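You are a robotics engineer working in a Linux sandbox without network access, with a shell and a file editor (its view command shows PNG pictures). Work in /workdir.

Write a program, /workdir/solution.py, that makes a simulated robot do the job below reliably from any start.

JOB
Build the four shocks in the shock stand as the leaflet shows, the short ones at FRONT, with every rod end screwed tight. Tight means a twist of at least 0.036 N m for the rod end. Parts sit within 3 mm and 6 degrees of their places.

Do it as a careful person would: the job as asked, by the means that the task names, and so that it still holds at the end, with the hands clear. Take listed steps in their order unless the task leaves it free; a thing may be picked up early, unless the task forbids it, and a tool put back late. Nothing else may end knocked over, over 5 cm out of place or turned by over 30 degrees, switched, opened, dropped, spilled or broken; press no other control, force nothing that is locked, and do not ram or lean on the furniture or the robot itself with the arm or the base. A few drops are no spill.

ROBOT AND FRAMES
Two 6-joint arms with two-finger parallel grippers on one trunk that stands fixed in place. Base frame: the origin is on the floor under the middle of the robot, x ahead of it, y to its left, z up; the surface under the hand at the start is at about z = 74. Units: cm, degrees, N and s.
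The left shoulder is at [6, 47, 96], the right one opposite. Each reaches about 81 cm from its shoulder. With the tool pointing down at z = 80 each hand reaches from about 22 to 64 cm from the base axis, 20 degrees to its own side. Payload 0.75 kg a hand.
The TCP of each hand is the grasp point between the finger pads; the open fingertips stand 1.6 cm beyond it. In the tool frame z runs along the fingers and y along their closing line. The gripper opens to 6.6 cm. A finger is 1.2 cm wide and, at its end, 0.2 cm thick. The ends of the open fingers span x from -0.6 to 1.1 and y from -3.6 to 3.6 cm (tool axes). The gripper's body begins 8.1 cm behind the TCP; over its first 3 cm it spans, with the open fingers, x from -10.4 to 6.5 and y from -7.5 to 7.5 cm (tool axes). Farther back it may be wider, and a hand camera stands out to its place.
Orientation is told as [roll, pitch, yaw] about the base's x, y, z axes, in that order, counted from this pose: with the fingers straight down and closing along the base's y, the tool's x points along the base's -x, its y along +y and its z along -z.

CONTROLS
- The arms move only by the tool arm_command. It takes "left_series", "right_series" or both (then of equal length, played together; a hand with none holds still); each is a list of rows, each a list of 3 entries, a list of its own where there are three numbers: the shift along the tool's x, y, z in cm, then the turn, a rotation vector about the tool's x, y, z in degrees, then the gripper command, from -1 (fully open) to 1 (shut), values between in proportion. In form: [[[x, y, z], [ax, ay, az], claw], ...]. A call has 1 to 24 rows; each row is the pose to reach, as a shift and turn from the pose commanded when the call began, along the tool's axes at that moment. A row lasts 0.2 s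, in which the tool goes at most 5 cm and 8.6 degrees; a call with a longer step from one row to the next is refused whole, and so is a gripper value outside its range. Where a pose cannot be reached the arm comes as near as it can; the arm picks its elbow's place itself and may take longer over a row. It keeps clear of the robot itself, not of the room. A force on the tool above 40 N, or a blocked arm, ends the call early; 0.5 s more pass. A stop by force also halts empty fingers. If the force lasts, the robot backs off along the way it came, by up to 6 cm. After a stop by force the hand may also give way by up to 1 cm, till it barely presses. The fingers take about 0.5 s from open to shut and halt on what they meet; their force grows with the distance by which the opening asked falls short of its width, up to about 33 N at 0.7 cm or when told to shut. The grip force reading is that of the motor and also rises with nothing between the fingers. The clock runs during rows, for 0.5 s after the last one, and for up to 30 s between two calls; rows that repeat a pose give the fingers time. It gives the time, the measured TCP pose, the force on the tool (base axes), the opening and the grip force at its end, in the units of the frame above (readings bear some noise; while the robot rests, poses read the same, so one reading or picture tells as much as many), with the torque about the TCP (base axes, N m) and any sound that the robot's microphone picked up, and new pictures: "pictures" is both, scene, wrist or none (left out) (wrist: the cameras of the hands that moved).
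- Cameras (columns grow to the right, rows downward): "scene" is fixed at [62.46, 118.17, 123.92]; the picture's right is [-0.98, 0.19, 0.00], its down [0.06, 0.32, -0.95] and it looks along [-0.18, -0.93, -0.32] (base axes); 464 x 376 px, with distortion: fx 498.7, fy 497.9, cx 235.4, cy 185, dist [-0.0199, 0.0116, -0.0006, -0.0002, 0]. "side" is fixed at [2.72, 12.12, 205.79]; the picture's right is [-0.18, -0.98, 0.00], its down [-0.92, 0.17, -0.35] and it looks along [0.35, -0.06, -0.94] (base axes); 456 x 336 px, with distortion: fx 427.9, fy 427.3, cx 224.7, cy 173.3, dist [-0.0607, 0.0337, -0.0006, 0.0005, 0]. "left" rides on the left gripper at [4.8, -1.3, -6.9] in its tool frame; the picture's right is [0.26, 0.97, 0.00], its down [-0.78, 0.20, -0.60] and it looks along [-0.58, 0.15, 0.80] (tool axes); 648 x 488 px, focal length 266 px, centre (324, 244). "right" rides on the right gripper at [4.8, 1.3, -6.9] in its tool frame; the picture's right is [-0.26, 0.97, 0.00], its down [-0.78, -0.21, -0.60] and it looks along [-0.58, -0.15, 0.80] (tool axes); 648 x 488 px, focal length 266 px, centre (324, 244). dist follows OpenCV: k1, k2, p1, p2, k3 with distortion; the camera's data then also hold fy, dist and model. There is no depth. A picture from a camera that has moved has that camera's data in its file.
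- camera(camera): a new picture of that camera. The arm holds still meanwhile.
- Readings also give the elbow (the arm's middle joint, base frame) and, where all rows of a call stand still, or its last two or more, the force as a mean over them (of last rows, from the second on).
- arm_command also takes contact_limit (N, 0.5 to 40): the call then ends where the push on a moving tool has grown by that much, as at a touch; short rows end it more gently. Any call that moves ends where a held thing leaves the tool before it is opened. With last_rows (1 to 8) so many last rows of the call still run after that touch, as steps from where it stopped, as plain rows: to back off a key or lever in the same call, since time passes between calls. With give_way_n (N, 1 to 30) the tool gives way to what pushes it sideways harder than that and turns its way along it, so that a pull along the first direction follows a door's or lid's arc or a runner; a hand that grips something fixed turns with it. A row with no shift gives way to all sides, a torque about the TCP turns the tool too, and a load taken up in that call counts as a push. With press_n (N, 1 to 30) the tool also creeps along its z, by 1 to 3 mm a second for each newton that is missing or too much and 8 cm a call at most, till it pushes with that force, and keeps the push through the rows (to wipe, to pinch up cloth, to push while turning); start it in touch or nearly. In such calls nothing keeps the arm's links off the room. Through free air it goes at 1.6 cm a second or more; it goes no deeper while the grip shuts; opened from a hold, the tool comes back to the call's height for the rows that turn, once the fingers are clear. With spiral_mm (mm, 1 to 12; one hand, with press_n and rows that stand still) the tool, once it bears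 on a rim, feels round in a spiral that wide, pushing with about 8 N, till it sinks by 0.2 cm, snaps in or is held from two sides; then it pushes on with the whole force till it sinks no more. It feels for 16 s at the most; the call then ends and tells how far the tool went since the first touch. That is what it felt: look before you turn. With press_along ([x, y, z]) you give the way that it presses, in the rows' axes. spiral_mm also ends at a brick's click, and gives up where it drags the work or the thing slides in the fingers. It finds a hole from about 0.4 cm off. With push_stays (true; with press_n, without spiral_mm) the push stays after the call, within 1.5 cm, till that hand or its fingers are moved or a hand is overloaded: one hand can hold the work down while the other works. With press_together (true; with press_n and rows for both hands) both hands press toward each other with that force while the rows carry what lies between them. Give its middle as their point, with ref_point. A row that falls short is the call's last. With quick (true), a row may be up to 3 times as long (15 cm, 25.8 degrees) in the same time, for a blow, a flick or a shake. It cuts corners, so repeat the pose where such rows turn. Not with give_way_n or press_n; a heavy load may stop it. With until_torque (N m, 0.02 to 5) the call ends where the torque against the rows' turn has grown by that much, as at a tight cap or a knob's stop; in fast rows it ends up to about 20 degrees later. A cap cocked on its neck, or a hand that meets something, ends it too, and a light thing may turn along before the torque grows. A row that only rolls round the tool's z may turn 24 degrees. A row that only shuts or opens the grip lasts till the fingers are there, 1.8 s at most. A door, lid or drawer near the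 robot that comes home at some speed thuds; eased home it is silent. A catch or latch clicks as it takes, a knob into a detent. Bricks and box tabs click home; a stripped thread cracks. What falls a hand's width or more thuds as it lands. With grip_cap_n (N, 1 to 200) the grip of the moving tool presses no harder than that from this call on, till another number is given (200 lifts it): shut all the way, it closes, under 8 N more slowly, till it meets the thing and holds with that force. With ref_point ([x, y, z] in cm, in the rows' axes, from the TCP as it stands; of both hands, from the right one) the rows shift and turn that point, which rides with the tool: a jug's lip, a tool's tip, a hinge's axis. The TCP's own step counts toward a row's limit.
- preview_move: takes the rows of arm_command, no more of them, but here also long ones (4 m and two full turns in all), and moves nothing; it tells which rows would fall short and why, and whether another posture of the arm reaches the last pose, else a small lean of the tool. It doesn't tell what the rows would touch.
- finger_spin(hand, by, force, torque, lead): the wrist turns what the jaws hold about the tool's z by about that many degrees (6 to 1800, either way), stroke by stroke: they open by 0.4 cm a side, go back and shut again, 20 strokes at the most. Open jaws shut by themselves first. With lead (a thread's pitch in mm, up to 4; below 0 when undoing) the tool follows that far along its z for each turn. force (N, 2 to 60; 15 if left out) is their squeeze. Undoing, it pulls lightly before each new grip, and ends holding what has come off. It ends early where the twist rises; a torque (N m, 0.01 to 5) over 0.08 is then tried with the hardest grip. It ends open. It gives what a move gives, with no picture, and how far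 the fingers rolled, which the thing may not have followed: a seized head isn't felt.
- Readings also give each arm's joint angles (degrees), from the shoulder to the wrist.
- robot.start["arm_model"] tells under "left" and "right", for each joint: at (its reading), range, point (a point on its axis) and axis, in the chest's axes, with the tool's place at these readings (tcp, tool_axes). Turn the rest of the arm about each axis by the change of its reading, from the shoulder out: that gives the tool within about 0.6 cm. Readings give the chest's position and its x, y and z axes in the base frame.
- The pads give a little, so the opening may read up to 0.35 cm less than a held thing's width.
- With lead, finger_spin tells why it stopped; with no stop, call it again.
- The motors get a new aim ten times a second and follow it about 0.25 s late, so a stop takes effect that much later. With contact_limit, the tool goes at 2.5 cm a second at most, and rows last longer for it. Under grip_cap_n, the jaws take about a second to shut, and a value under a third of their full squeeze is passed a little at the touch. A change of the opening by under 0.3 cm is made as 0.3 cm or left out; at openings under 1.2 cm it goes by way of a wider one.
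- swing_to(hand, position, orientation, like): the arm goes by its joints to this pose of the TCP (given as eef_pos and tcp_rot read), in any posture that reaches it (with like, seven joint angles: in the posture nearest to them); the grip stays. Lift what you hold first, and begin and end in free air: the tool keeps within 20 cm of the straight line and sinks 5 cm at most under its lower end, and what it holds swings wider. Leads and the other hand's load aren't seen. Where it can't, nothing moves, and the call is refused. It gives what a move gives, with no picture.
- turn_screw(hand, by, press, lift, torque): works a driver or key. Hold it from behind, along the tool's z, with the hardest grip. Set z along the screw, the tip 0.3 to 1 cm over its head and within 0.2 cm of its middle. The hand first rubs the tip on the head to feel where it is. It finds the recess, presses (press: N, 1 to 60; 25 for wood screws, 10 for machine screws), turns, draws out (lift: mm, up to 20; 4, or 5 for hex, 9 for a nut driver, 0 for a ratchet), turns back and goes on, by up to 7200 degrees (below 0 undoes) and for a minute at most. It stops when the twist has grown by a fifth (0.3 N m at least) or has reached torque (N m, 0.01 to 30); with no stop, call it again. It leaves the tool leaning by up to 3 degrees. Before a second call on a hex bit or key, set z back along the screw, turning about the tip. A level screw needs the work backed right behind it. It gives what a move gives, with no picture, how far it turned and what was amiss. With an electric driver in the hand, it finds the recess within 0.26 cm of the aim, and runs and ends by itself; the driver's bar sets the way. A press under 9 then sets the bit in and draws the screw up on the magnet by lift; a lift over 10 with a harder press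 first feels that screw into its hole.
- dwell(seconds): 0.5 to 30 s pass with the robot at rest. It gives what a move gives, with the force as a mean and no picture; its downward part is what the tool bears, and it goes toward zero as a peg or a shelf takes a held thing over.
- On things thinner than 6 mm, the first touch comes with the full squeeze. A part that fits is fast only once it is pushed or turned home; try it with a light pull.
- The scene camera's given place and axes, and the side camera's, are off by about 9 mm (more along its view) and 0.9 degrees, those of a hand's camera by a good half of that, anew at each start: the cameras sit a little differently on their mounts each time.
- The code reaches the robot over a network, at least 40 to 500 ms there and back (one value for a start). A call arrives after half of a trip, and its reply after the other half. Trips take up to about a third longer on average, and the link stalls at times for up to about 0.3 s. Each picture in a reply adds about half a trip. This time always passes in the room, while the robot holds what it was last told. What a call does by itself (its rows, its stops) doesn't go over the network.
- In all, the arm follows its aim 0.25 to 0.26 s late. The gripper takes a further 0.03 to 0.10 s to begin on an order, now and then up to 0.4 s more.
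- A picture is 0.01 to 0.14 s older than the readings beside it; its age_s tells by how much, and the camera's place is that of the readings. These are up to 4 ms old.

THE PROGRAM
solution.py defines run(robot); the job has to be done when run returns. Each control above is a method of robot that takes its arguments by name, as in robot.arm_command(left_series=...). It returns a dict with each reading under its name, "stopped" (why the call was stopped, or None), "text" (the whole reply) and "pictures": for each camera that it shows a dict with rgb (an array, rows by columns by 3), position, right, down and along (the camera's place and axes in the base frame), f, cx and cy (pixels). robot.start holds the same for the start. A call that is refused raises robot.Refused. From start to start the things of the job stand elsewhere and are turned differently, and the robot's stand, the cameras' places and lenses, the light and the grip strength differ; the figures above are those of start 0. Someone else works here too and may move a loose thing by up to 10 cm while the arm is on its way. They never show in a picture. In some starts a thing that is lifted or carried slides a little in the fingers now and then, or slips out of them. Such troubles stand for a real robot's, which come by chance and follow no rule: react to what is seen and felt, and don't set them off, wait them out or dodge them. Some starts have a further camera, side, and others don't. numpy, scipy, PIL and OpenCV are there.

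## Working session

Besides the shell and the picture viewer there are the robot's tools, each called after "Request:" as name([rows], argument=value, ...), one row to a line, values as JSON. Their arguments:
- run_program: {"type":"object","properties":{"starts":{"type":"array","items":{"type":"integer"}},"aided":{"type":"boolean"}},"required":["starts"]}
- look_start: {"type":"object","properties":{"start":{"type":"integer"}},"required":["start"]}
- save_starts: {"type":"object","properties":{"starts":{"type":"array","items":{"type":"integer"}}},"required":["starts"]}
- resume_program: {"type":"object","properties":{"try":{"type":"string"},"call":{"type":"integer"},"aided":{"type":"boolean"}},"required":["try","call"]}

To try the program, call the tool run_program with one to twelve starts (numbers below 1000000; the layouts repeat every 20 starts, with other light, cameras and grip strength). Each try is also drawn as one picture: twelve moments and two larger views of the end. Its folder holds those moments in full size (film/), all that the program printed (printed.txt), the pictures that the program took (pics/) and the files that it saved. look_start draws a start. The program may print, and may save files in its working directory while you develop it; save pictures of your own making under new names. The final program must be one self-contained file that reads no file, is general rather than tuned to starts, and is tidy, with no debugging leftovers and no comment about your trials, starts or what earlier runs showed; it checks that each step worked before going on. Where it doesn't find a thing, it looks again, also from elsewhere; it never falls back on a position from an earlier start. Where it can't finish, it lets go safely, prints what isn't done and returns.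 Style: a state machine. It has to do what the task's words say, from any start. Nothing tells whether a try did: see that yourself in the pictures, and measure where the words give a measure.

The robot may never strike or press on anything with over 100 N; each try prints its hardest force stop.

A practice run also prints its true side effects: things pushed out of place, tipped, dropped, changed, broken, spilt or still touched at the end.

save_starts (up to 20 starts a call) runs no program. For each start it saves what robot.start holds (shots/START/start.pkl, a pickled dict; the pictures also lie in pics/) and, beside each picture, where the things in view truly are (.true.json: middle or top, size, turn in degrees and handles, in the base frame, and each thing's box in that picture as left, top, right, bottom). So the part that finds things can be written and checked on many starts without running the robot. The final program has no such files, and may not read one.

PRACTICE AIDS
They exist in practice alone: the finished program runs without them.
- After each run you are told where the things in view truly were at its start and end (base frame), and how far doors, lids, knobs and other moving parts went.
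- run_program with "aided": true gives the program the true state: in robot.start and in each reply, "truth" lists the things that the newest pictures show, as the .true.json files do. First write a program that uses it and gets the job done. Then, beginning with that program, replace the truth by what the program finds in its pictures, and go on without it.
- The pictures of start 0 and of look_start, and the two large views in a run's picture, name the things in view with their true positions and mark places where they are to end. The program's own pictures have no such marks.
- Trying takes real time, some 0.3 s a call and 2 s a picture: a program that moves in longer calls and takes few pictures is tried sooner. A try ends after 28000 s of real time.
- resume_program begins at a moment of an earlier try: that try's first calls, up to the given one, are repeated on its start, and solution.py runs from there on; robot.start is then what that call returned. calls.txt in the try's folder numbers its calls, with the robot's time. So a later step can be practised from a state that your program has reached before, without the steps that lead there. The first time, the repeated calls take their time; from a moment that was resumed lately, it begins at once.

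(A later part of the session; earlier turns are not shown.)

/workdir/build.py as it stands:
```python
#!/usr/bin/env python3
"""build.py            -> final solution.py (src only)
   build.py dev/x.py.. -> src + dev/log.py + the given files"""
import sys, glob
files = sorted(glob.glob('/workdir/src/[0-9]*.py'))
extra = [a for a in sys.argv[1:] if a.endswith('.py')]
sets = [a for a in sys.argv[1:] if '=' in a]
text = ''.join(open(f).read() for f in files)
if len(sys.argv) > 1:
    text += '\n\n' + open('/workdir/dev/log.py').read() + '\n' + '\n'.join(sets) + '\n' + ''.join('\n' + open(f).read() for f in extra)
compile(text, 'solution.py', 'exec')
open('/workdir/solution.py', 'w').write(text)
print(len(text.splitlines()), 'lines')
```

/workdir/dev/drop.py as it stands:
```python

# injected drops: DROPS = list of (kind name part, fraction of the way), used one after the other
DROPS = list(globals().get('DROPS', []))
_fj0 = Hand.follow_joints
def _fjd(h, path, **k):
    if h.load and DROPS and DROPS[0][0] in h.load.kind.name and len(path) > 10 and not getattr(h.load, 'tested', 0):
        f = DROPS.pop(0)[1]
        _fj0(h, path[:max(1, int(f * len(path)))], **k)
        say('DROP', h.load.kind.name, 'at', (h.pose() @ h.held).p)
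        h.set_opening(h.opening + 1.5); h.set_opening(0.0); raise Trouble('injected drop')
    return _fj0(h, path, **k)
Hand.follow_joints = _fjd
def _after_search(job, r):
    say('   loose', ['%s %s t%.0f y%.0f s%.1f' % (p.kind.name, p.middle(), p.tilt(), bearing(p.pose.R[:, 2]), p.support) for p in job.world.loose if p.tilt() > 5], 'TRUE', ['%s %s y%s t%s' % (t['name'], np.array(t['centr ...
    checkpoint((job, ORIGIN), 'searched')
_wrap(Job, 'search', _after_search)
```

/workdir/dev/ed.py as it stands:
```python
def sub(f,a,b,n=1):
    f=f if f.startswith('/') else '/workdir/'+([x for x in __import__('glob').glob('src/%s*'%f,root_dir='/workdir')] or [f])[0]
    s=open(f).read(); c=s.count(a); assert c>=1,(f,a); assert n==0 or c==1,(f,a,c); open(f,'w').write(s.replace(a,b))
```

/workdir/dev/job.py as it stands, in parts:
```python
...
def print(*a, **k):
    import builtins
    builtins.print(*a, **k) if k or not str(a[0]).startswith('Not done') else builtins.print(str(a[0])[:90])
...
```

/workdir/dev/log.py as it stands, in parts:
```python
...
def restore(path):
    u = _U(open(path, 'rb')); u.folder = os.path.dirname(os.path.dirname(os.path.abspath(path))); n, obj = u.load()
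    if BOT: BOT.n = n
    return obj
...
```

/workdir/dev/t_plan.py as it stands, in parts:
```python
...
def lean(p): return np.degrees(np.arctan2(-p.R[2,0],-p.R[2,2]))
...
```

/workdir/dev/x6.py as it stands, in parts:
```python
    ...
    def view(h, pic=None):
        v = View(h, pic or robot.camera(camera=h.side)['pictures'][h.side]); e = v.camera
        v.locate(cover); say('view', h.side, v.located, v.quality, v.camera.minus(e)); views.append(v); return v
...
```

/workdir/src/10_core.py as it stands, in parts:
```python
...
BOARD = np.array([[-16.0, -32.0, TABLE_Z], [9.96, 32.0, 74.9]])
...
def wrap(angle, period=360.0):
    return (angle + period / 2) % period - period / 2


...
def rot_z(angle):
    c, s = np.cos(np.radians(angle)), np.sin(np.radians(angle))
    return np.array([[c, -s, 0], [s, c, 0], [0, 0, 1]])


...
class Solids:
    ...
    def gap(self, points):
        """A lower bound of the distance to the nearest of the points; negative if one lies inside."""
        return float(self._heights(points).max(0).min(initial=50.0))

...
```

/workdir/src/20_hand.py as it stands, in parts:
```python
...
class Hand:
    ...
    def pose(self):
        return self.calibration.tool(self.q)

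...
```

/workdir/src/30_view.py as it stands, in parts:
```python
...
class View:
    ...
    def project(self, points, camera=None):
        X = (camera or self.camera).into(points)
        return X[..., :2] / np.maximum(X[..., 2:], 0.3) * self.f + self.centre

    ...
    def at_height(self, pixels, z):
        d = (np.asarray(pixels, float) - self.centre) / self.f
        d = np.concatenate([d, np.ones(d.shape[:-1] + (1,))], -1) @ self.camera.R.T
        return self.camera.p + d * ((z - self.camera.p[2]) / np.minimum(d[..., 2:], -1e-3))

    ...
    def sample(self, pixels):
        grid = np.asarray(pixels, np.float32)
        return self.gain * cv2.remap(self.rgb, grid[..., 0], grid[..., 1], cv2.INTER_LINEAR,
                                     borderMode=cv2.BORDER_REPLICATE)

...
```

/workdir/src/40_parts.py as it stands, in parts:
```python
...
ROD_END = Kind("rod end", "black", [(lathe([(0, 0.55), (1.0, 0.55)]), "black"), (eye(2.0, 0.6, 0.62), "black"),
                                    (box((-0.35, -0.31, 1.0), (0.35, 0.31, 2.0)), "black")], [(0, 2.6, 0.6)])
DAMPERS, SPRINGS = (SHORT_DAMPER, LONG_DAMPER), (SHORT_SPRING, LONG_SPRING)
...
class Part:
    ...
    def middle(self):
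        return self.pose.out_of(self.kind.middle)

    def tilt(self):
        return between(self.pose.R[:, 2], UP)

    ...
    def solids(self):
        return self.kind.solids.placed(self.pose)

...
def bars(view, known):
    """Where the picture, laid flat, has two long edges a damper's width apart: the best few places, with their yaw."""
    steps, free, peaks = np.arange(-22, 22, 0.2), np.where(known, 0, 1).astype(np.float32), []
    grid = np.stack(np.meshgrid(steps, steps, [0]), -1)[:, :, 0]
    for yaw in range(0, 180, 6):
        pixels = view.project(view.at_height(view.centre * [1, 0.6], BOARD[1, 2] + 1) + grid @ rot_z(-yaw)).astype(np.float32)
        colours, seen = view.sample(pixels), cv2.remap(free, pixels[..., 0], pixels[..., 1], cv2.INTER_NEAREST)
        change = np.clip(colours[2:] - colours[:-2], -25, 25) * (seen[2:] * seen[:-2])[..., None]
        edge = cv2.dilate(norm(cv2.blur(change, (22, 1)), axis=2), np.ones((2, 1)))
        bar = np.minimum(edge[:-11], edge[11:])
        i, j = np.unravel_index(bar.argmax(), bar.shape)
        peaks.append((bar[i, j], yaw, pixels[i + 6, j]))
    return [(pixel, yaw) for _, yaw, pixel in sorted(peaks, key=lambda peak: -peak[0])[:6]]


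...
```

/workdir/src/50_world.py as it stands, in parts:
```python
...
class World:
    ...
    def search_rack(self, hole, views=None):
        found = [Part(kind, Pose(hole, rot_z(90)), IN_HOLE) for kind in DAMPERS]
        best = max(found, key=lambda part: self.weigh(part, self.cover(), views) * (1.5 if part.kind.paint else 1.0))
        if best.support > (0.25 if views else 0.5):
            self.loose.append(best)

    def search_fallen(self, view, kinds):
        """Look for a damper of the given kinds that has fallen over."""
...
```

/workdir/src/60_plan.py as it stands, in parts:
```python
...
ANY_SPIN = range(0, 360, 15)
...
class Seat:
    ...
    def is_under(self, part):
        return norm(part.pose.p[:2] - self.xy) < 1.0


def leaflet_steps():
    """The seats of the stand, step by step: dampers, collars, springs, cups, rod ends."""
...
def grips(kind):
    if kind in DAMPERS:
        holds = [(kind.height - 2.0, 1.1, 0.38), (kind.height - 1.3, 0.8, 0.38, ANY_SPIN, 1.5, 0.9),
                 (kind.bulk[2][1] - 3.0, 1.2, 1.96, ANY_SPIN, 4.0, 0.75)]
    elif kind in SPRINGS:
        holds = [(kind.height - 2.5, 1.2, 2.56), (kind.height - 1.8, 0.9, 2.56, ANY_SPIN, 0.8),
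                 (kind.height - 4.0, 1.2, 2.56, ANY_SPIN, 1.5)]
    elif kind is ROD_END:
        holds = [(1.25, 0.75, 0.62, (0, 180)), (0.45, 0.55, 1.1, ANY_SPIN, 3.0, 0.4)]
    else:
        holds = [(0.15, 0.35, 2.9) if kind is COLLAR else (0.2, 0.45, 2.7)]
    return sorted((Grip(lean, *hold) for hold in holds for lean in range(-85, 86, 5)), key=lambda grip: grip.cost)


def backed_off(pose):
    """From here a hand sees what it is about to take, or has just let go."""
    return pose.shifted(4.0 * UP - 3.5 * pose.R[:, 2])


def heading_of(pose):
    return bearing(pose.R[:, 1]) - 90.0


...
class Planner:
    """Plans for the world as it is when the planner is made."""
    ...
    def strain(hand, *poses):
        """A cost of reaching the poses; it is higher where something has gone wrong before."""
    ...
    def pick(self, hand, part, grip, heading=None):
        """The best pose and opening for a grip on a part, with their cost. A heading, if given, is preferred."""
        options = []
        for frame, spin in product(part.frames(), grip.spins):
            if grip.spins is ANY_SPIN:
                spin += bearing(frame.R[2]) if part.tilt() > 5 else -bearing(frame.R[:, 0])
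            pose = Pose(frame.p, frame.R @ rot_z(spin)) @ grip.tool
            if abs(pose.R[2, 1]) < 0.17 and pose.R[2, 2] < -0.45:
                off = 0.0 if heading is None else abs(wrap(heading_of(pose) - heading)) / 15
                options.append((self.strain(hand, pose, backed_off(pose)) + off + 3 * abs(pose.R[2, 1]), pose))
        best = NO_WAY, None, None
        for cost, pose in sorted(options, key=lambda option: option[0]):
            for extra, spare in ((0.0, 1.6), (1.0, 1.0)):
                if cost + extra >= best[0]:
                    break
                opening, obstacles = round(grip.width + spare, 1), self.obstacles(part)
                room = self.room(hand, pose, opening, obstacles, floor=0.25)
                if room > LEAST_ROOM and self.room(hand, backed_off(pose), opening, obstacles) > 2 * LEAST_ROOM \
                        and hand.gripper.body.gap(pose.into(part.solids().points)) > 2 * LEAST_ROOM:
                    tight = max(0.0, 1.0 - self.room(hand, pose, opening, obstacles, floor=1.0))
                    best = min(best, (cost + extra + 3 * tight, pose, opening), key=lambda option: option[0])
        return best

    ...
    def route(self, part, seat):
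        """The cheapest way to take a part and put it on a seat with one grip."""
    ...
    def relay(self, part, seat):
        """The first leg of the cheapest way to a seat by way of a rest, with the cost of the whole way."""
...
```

View /workdir/v/m.png

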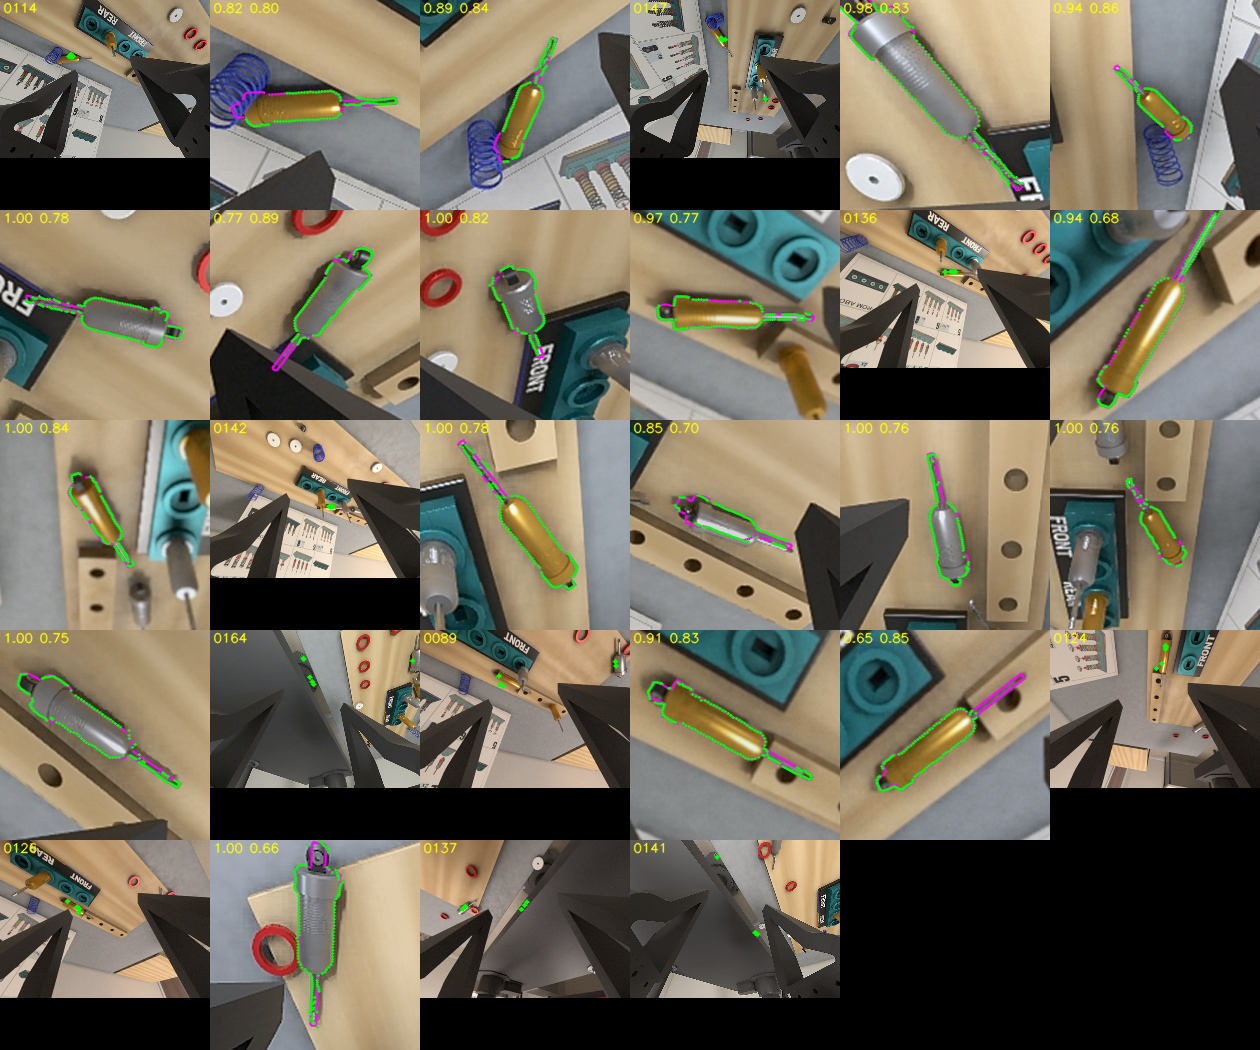

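```bash
cd /workdir && python3 - <<'E'
exec(open('dev/ed.py').read())
sub('40','''        pixels = view.project(view.at_height(view.centre * [1, 0.6], BOARD[1, 2] + 1) + grid @ rot_z(-yaw)).astype(np.float32)
        colours, seen = view.sample(pixels), cv2.remap(free, pixels[..., 0], pixels[..., 1], cv2.INTER_NEAREST)
''','''        P = view.at_height(view.centre * [1, 0.6], BOARD[1, 2] + 1) + grid @ rot_z(-yaw)
        pixels = view.project(P).astype(np.float32)
        colours = view.sample(pixels)
        seen = cv2.remap(free, pixels[..., 0], pixels[..., 1], cv2.INTER_NEAREST) * (P[..., 0] > BOARD[0, 0] - 6)
''')
sub('50','''            self.loose.append(best)

    def _find_leaflet''','''            self.loose = [part for part in self.loose if part.support > 1 or best.solids().gap(part.middle()[None]) > 1]
            self.loose.append(best)

    def _find_leaflet''')
E
cat > /tmp/x.py <<'E'
exec(open('/workdir/dev/t_plan.py').read().split("if __name__")[0])
for s,n in ((0,151),(5,157),(3,119),(3,135)):
    job,o=restore(glob.glob(f'/workdir/runs/017_start{s}/ck/*{n}_searched*')[0]); W=job.world; v=W.views[-1]
    W.loose=[p for p in W.loose if not (p.kind in DAMPERS+(ROD_END,) and p.tilt()>30)]
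    for _ in range(2): W.search_fallen(v,DAMPERS)
    for p in [p for p in W.loose if p.kind in DAMPERS and p.tilt()>30]:
        seat=[x for x in leaflet_steps()[0] if x.kind is p.kind and not any(x.is_under(m) for m in W.mounted)][0]
        t0=time.time(); P=Planner(W,job.hands); r=P.route(p,seat); q=P.relay(p,seat)
        print(s,p.kind.name,p.middle(),'sup %.1f'%p.support,*['| %.1f'%x.cost+(' %s phi %.0f w %.1f lean %.0f to %s lying %s'%(x.hand.side,lean(x.grip.tool),x.grip.width,lean(x.pose),x.seat.xy,x.seat.lying) if x.hand else '') for x in (r,q)],'%.0fs'%(time.time()-t0))
E
python3 /tmp/x.py
```

```text
0 short damper [-5.4  11.98 76.14] sup 0.8 | 100.0 | 14.0 left phi 70 w 2.0 lean -20 to [ 6.5 23.5] lying False 1s
0 long damper [11.93 -8.   75.2 ] sup 2.2 | 100.0 | 100.0 0s
5 short damper [ 1.64 19.34 75.82] sup 0.8 | 100.0 | 14.0 left phi 55 w 2.0 lean -39 to [ 6.5 23.5] lying False 1s
5 long damper [ 5.81  6.76 76.02] sup 1.8 | 100.0 | 100.0 0s
3 long damper [ 5.6   8.16 76.58] sup 2.1 | 100.0 | 100.0 0s
3 short damper [-12.96  28.74  75.95] sup 1.1 | 100.0 | 100.0 0s
```

```bash
cd /workdir && python3 - <<'E'
exec(open('dev/ed.py').read())
sub('60','''            if abs(pose.R[2, 1]) < 0.17 and pose.R[2, 2] < -0.45:
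                off = 0.0 if heading is None else abs(wrap(heading_of(pose) - heading)) / 15
                options.append((self.strain(hand, pose, backed_off(pose)) + off + 3 * abs(pose.R[2, 1]), pose))
''','''            if abs(pose.R[2, 1]) < (0.72 if part.tilt() > 60 else 0.17) and pose.R[2, 2] < -0.45:
                off = 0.0 if heading is None else abs(wrap(heading_of(pose) - heading)) / 15
                slant = 3 * abs(pose.R[2, 1]) + 3 * (abs(pose.R[2, 1]) > 0.17)
                options.append((self.strain(hand, pose, backed_off(pose)) + off + slant, pose))
''')
sub('60','''(kind.bulk[2][1] - 3.0, 1.2, 1.96, ANY_SPIN, 4.0, 0.75)]''','''(kind.bulk[2][1] - 3.0, 1.2, 1.96, ANY_SPIN, 4.0, 0.75), (kind.bulk[2][1] + 0.4, 1.1, 0.38, ANY_SPIN, 5.0, 0.55)]''')
E
python3 /tmp/x.py
```

```text
0 short damper [-5.4  11.98 76.14] sup 0.8 | 100.0 | 14.0 left phi 70 w 2.0 lean -20 to [ 6.5 23.5] lying False 1s
0 long damper [11.93 -8.   75.2 ] sup 2.2 | 100.0 | 100.0 0s
5 short damper [ 1.64 19.34 75.82] sup 0.8 | 100.0 | 12.9 left phi 50 w 0.4 lean -44 to [ 6.5 12.5] lying False 3s
5 long damper [ 5.81  6.76 76.02] sup 1.8 | 100.0 | 100.0 1s
3 long damper [ 5.6   8.16 76.58] sup 2.1 | 100.0 | 24.5 right phi 75 w 2.0 lean -10 to [ 6.5 12.5] lying False 2s
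3 short damper [-12.96  28.74  75.95] sup 1.1 | 9.6 left phi 45 w 0.4 lean -47 to [0.  7.2] lying False | 14.0 left phi 45 w 0.4 lean -47 to [ 6.5 12.5] lying False 2s
```

```bash
cd /workdir && python3 build.py dev/job.py dev/drop.py SETBACKS=10
```

```text
2252 lines
```

Request:
run_program(starts=[43,59,42,55], aided=true)

```text
start 43: the program ran to its end; ended at 1281 s after 832 calls; force stops 0; side effects: none; picture: runs/018_start43/film.png
truly, at the start (base frame, cm): short damper middle [51.5, 1.2, 80.4], turned -90.0 degrees; spring collar middle [29.6, 12.1, 75.3], turned 47.0 degrees; short spring middle [58.9, -21.3, 75.2], turned -93.0 degrees; spring cup middle [32.8, -9.8, 75.3], turned -76.0 degrees; short damper middle [51.5, 12.2, 80.4], turned -65.0 degrees; spring collar middle [26.1, 21.2, 74.4], turned 105.0 degrees; short spring middle [43.5, -33.3, 77.9], turned -90.0 degrees; spring cup middle [39.2, -38.3, 75.3], turned -21.0 degrees; long damper middle [51.5, -4.3, 81.2], turned -110.0 degrees; spring collar middle [33.5, -0.4, 75.3], turned -90.0 degrees; long spring middle [60.0, -51.6, 75.2], turned 67.0 degrees; spring cup middle [29.3, -24.4, 75.3], turned 8.0 degrees; long damper middle [51.5, 6.7, 81.2], turned -80.0 degrees; spring collar middle [39.6, 24.3, 74.4], turned 128.0 degrees; long spring middle [49.2, -54.1, 75.3], turned 6.0 degrees; spring cup middle [29.5, -17.0, 75.3], turned -177.0 degrees
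truly, at the end (base frame, cm): short damper middle [45.0, -14.4, 81.2], turned -90.0 degrees; spring collar middle [45.1, -24.0, 78.7], turned 20.0 degrees; short spring middle [45.0, -9.5, 82.1], turned 104.0 degrees; spring cup middle [45.0, -14.4, 85.1], turned -96.0 degrees; short damper middle [45.0, -9.5, 81.2], turned -89.0 degrees; spring collar middle [45.0, -19.1, 78.7], turned 151.0 degrees; short spring middle [45.0, -14.3, 82.1], turned -53.0 degrees; spring cup middle [45.6, -23.8, 87.9], turned -37.0 degrees; long damper middle [45.1, -24.0, 82.0], turned -89.0 degrees; spring collar middle [45.0, -14.3, 78.7], turned -80.0 degrees; long spring middle [45.0, -24.0, 82.9], turned 77.0 degrees; spring cup middle [29.3, -24.4, 75.3], turned 8.0 degrees; long damper middle [45.0, -19.1, 82.0], turned -90.0 degrees; spring collar middle [45.0, -9.5, 78.7], turned 72.0 degrees; long spring middle [45.0, -19.2, 82.9], turned -156.0 degrees; spring cup middle [29.5, -17.0, 75.3], turned -177.0 degrees
In place: the long damper of shock 4
In place: the short damper of shock 2
In place: the short damper of shock 1
In place: the long damper of shock 3
In place: the collar of shock 4
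Setback: the fingers missed a collar
Setback: a collar is not where it was
In place: the collar of shock 1
In place: the collar of shock 2
In place: the collar of shock 3
In place: the short spring of shock 2
In place: the long spring of shock 3
In place: the long spring of shock 4
In place: the short spring of shock 1
In place: the cup of shock 2
Setback: a cup will not go in
Setback: there is no place to put a cup down
Setback: a cup will not go in
Setback: there is no place to put a cup down
Setback: a cup will not go in
Setback: there is no place to put a cup down
Setback: there is no place to put a cup down
Setback: a cup will not go in
Setback: there is no place to put a cup down
Setback: a cup will not go in
Setback: there is no place to put a cup down
Setback: there is no place to put a cup down
Not done: the cup of shock 1 is not in place; the cup of shock 3 is not in place; the cup

start 59: the program ran to its end; ended at 1789 s after 800 calls; force stops 0; side effects: none; picture: runs/018_start59/film.png
truly, at the start (base frame, cm): short damper middle [56.5, 6.2, 80.4], turned -90.0 degrees; spring collar middle [38.5, 16.2, 75.3], turned -90.0 degrees; short spring middle [59.7, -5.6, 77.9], turned -9.0 degrees; spring cup middle [37.4, -4.4, 75.3], turned -47.0 degrees; short damper middle [56.5, 17.2, 80.4], turned -65.0 degrees; spring collar middle [38.5, 10.4, 75.3], turned -90.0 degrees; short spring middle [44.0, -25.4, 77.9], turned -104.0 degrees; spring cup middle [38.5, -8.9, 75.3], turned -90.0 degrees; long damper middle [56.5, 0.7, 81.2], turned -110.0 degrees; spring collar middle [34.2, 3.6, 75.3], turned -1.0 degrees; long spring middle [38.0, -48.9, 77.8], turned -3.0 degrees; spring cup middle [36.5, -13.8, 75.3],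 turned -64.0 degrees; long damper middle [56.5, 11.7, 81.2], turned -80.0 degrees; spring collar middle [47.2, 29.7, 74.4], turned 124.0 degrees; long spring middle [64.2, -39.7, 75.2], turned 88.0 degrees; spring cup middle [34.8, -18.6, 75.3], turned -114.0 degrees
truly, at the end (base frame, cm): short damper middle [50.0, -4.6, 81.2], turned -96.0 degrees; spring collar middle [49.9, -9.5, 78.7], turned -154.0 degrees; short spring middle [50.1, -4.6, 82.1], turned -29.0 degrees; spring cup middle [50.0, -14.2, 86.7], turned -69.0 degrees; short damper middle [50.0, -9.4, 81.2], turned -88.0 degrees; spring collar middle [50.0, -19.0, 78.7], turned -135.0 degrees; short spring middle [49.9, -9.4, 82.1], turned -64.0 degrees; spring cup middle [50.0, -4.6, 85.1], turned -108.0 degrees; long damper middle [50.0, -19.0, 82.0], turned -88.0 degrees; spring collar middle [50.0, -14.2, 78.7], turned 19.0 degrees; long spring middle [50.0, -14.3, 82.9], turned 33.0 degrees; spring cup middle [50.0, -19.0, 86.7], turned -83.0 degrees; long damper middle [50.0, -14.2, 82.0], turned -89.0 degrees; spring collar middle [50.1, -4.7, 78.7], turned 44.0 degrees; long spring middle [50.0, -19.0, 82.9], turned 46.0 degrees; spring cup middle [49.9, -9.5, 85.1], turned -115.0 degrees
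Setback: the right arm stopped: stopped in row 6 (right hand): the held thing left the tool; the commanded pose is now the measured one
Setback: a long damper slipped from the fingers
In place: the short damper of shock 1
In place: the long damper of shock 3
In place: the short damper of shock 2
Setback: a long damper cannot be taken as planned
In place: the long damper of shock 4
In place: the collar of shock 4
In place: the collar of shock 3
In place: the collar of shock 1
In place: the collar of shock 2
In place: the long spring of shock 3
In place: the short spring of shock 2
In place: the short spring of shock 1
In place: the long spring of shock 4
In place: the cup of shock 2
In place: the cup of shock 4
In place: the cup of shock 3
In place: the cup of shock 1
In place: the rod end of shock 4
Tight: the rod end of shock 4
In place: the rod end of shock 3
Tight: the rod end of shock 3
In place: the rod end of shock 2
Tight: the rod end of shock 2
In place: the rod end of shock 1
Tight: the rod end of shock 1
All four shocks are built and their rod ends are tight.

start 42: the program ran to its end; ended at 1374 s after 682 calls; force stops 0; side effects: none; picture: runs/018_start42/film.png
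truly, at the start (base frame, cm): short damper middle [56.5, -3.8, 80.4], turned -90.0 degrees; spring collar middle [38.5, 6.2, 75.3], turned -90.0 degrees; short spring middle [63.4, -17.8, 77.0], turned 170.0 degrees; spring cup middle [33.3, -23.3, 74.9], turned 78.0 degrees; short damper middle [56.5, 7.2, 80.4], turned -65.0 degrees; spring collar middle [33.7, -0.2, 75.2], turned 180.0 degrees; short spring middle [34.3, -34.1, 77.9], turned -13.0 degrees; spring cup middle [39.8, -28.0, 75.3], turned 66.0 degrees; long damper middle [56.5, -9.3, 81.2], turned -110.0 degrees; spring collar middle [38.5, -5.4, 75.3], turned -90.0 degrees; long spring middle [51.4, -53.2, 78.7], turned 178.0 degrees; spring cup middle [37.8, -11.7, 75.3], turned -128.0 degrees; long damper middle [56.5, 1.7, 81.2], turned -80.0 degrees; spring collar middle [46.0, 6.2, 75.3], turned -90.0 degrees; long spring middle [57.8, -53.2, 78.7], turned 88.0 degrees; spring cup middle [43.1, -39.8, 75.3], turned -40.0 degrees
truly, at the end (base frame, cm): short damper middle [50.0, -19.4, 81.2], turned -86.0 degrees; spring collar middle [50.1, -29.0, 78.7], turned -98.0 degrees; short spring middle [50.0, -19.4, 82.1], turned -124.0 degrees; spring cup middle [50.0, -29.0, 86.7], turned 95.0 degrees; short damper middle [50.1, -14.6, 81.2], turned -88.0 degrees; spring collar middle [50.1, -24.2, 78.7], turned -101.0 degrees; short spring middle [50.1, -14.6, 82.1], turned 4.0 degrees; spring cup middle [50.0, -24.1, 86.7], turned 56.0 degrees; long damper middle [50.0, -29.0, 82.0], turned -87.0 degrees; spring collar middle [50.0, -19.4, 78.7], turned -68.0 degrees; long spring middle [50.1, -24.1, 82.9], turned -101.0 degrees; spring cup middle [50.0, -19.4, 85.1], turned -137.0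 degrees; long damper middle [50.0, -24.2, 82.0], turned -84.0 degrees; spring collar middle [50.1, -14.6, 78.7], turned -164.0 degrees; long spring middle [50.1, -29.0, 82.9], turned 114.0 degrees; spring cup middle [50.1, -14.6, 85.1], turned 11.0 degrees
In place: the short damper of shock 2
In place: the long damper of shock 4
In place: the long damper of shock 3
In place: the short damper of shock 1
In place: the collar of shock 4
In place: the collar of shock 2
In place: the collar of shock 1
In place: the collar of shock 3
In place: the long spring of shock 4
In place: the short spring of shock 1
In place: the long spring of shock 3
In place: the short spring of shock 2
In place: the cup of shock 1
In place: the cup of shock 2
In place: the cup of shock 3
In place: the cup of shock 4
In place: the rod end of shock 2
Tight: the rod end of shock 2
In place: the rod end of shock 1
Tight: the rod end of shock 1
In place: the rod end of shock 4
Tight: the rod end of shock 4
In place: the rod end of shock 3
Tight: the rod end of shock 3
All four shocks are built and their rod ends are tight.

start 55: the program ran to its end; ended at 1639 s after 913 calls; force stops 0; side effects: none; picture: runs/018_start55/film.png
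truly, at the start (base frame, cm): short damper middle [56.5, 16.2, 80.4], turned -90.0 degrees; spring collar middle [38.5, 26.2, 75.3], turned -90.0 degrees; short spring middle [63.2, -11.5, 75.3], turned 97.0 degrees; spring cup middle [34.6, 9.9, 75.3], turned 149.0 degrees; short damper middle [56.5, 27.2, 80.4], turned -65.0 degrees; spring collar middle [29.5, 29.5, 74.4], turned -12.0 degrees; short spring middle [47.5, -24.5, 77.9], turned 178.0 degrees; spring cup middle [37.0, 0.9, 75.3], turned -99.0 degrees; long damper middle [56.5, 10.7, 81.2], turned -110.0 degrees; spring collar middle [34.4, 16.1, 75.3], turned 75.0 degrees; long spring middle [46.2, -41.0, 77.8], turned 169.0 degrees; spring cup middle [35.1, -7.8, 75.3], turned -39.0 degrees; long damper middle [56.5, 21.7, 81.2], turned -80.0 degrees; spring collar middle [45.3, 36.5, 74.4], turned 87.0 degrees; long spring middle [37.4, -33.2, 78.7], turned -111.0 degrees; spring cup middle [43.6, -18.7, 75.3], turned -112.0 degrees
truly, at the end (base frame, cm): short damper middle [50.1, 5.3, 81.2], turned -88.0 degrees; spring collar middle [50.1, -4.2, 78.7], turned -88.0 degrees; short spring middle [50.1, 5.4, 82.1], turned -115.0 degrees; spring cup middle [50.1, -4.2, 86.7], turned 94.0 degrees; short damper middle [50.0, 0.6, 81.2], turned -90.0 degrees; spring collar middle [50.0, 0.5, 78.7], turned 0.0 degrees; short spring middle [50.0, 0.5, 82.1], turned -120.0 degrees; spring cup middle [50.1, 5.3, 85.1], turned -66.0 degrees; long damper middle [50.0, -4.2, 82.0], turned -87.0 degrees; spring collar middle [50.0, -8.9, 78.7], turned 26.0 degrees; long spring middle [50.1, -4.2, 82.9], turned 169.0 degrees; spring cup middle [50.0, 0.6, 85.1], turned -26.0 degrees; long damper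 middle [50.0, -9.0, 82.0], turned -87.0 degrees; spring collar middle [50.1, 5.3, 78.7], turned 73.0 degrees; long spring middle [50.0, -9.0, 82.9], turned -98.0 degrees; spring cup middle [50.0, -8.9, 86.7], turned -128.0 degrees
In place: the short damper of shock 1
In place: the short damper of shock 2
In place: the long damper of shock 3
In place: the long damper of shock 4
In place: the collar of shock 1
Setback: the right arm stopped: it is out of reach
In place: the collar of shock 4
Setback: the fingers missed a collar
In place: the collar of shock 3
Setback: a collar is not where it was
In place: the collar of shock 2
In place: the long spring of shock 4
In place: the long spring of shock 3
In place: the short spring of shock 2
In place: the short spring of shock 1
In place: the cup of shock 1
Setback: a cup will not go in
Setback: a cup will not go in
Setback: a cup will not go in
Setback: a cup will not go in
In place: the cup of shock 2
In place: the cup of shock 3
In place: the cup of shock 4
In place: the rod end of shock 4
Tight: the rod end of shock 4
In place: the rod end of shock 1
Tight: the rod end of shock 1
In place: the rod end of shock 3
Tight: the rod end of shock 3
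Setback: a rod end did not stay in its place
Not done: the rod end of shock 2 is not in place
```

```bash
cd /workdir; ls; wc -l src/*; ls runs | tail -20; ls dev
```

```text
build.py
dev
old
pics
runs
shots
solution.py
src
start0
v
   348 src/10_core.py
   207 src/20_hand.py
   201 src/30_view.py
   302 src/40_parts.py
   182 src/50_world.py
   362 src/60_plan.py
   484 src/70_job.py
  2086 total
011_start2
012_start0
012_start10
012_start2
012_start5
013_start0
013_start10
013_start2
013_start5
014_start0
015_start0
016_start0
017_start0
017_start19
017_start3
017_start5
018_start42
018_start43
018_start55
018_start59
D.pkl
D2.pkl
base.py
col1.py
drop.py
e1.py
e2.py
e3.py
ed.py
fit0.py
fit1.py
fit2.py
fit3.py
fr.py
fr2.py
g1.py
g2.py
g3.py
g4.py
g5.py
grip.pkl
job.py
kin.py
kin0.py
lay.py
log.py
m1.py
m2.py
mont.py
off.py
plot.py
rd.py
t_core.py
t_cup.py
t_fall.py
t_find.py
t_lock.py
t_plan.py
t_str.py
t_yaw.py
t_yaw2.py
t_yaw3.py
util.py
x1.py
x2.py
x3.py
x4.py
x5.py
x6.py
xlib.py
```

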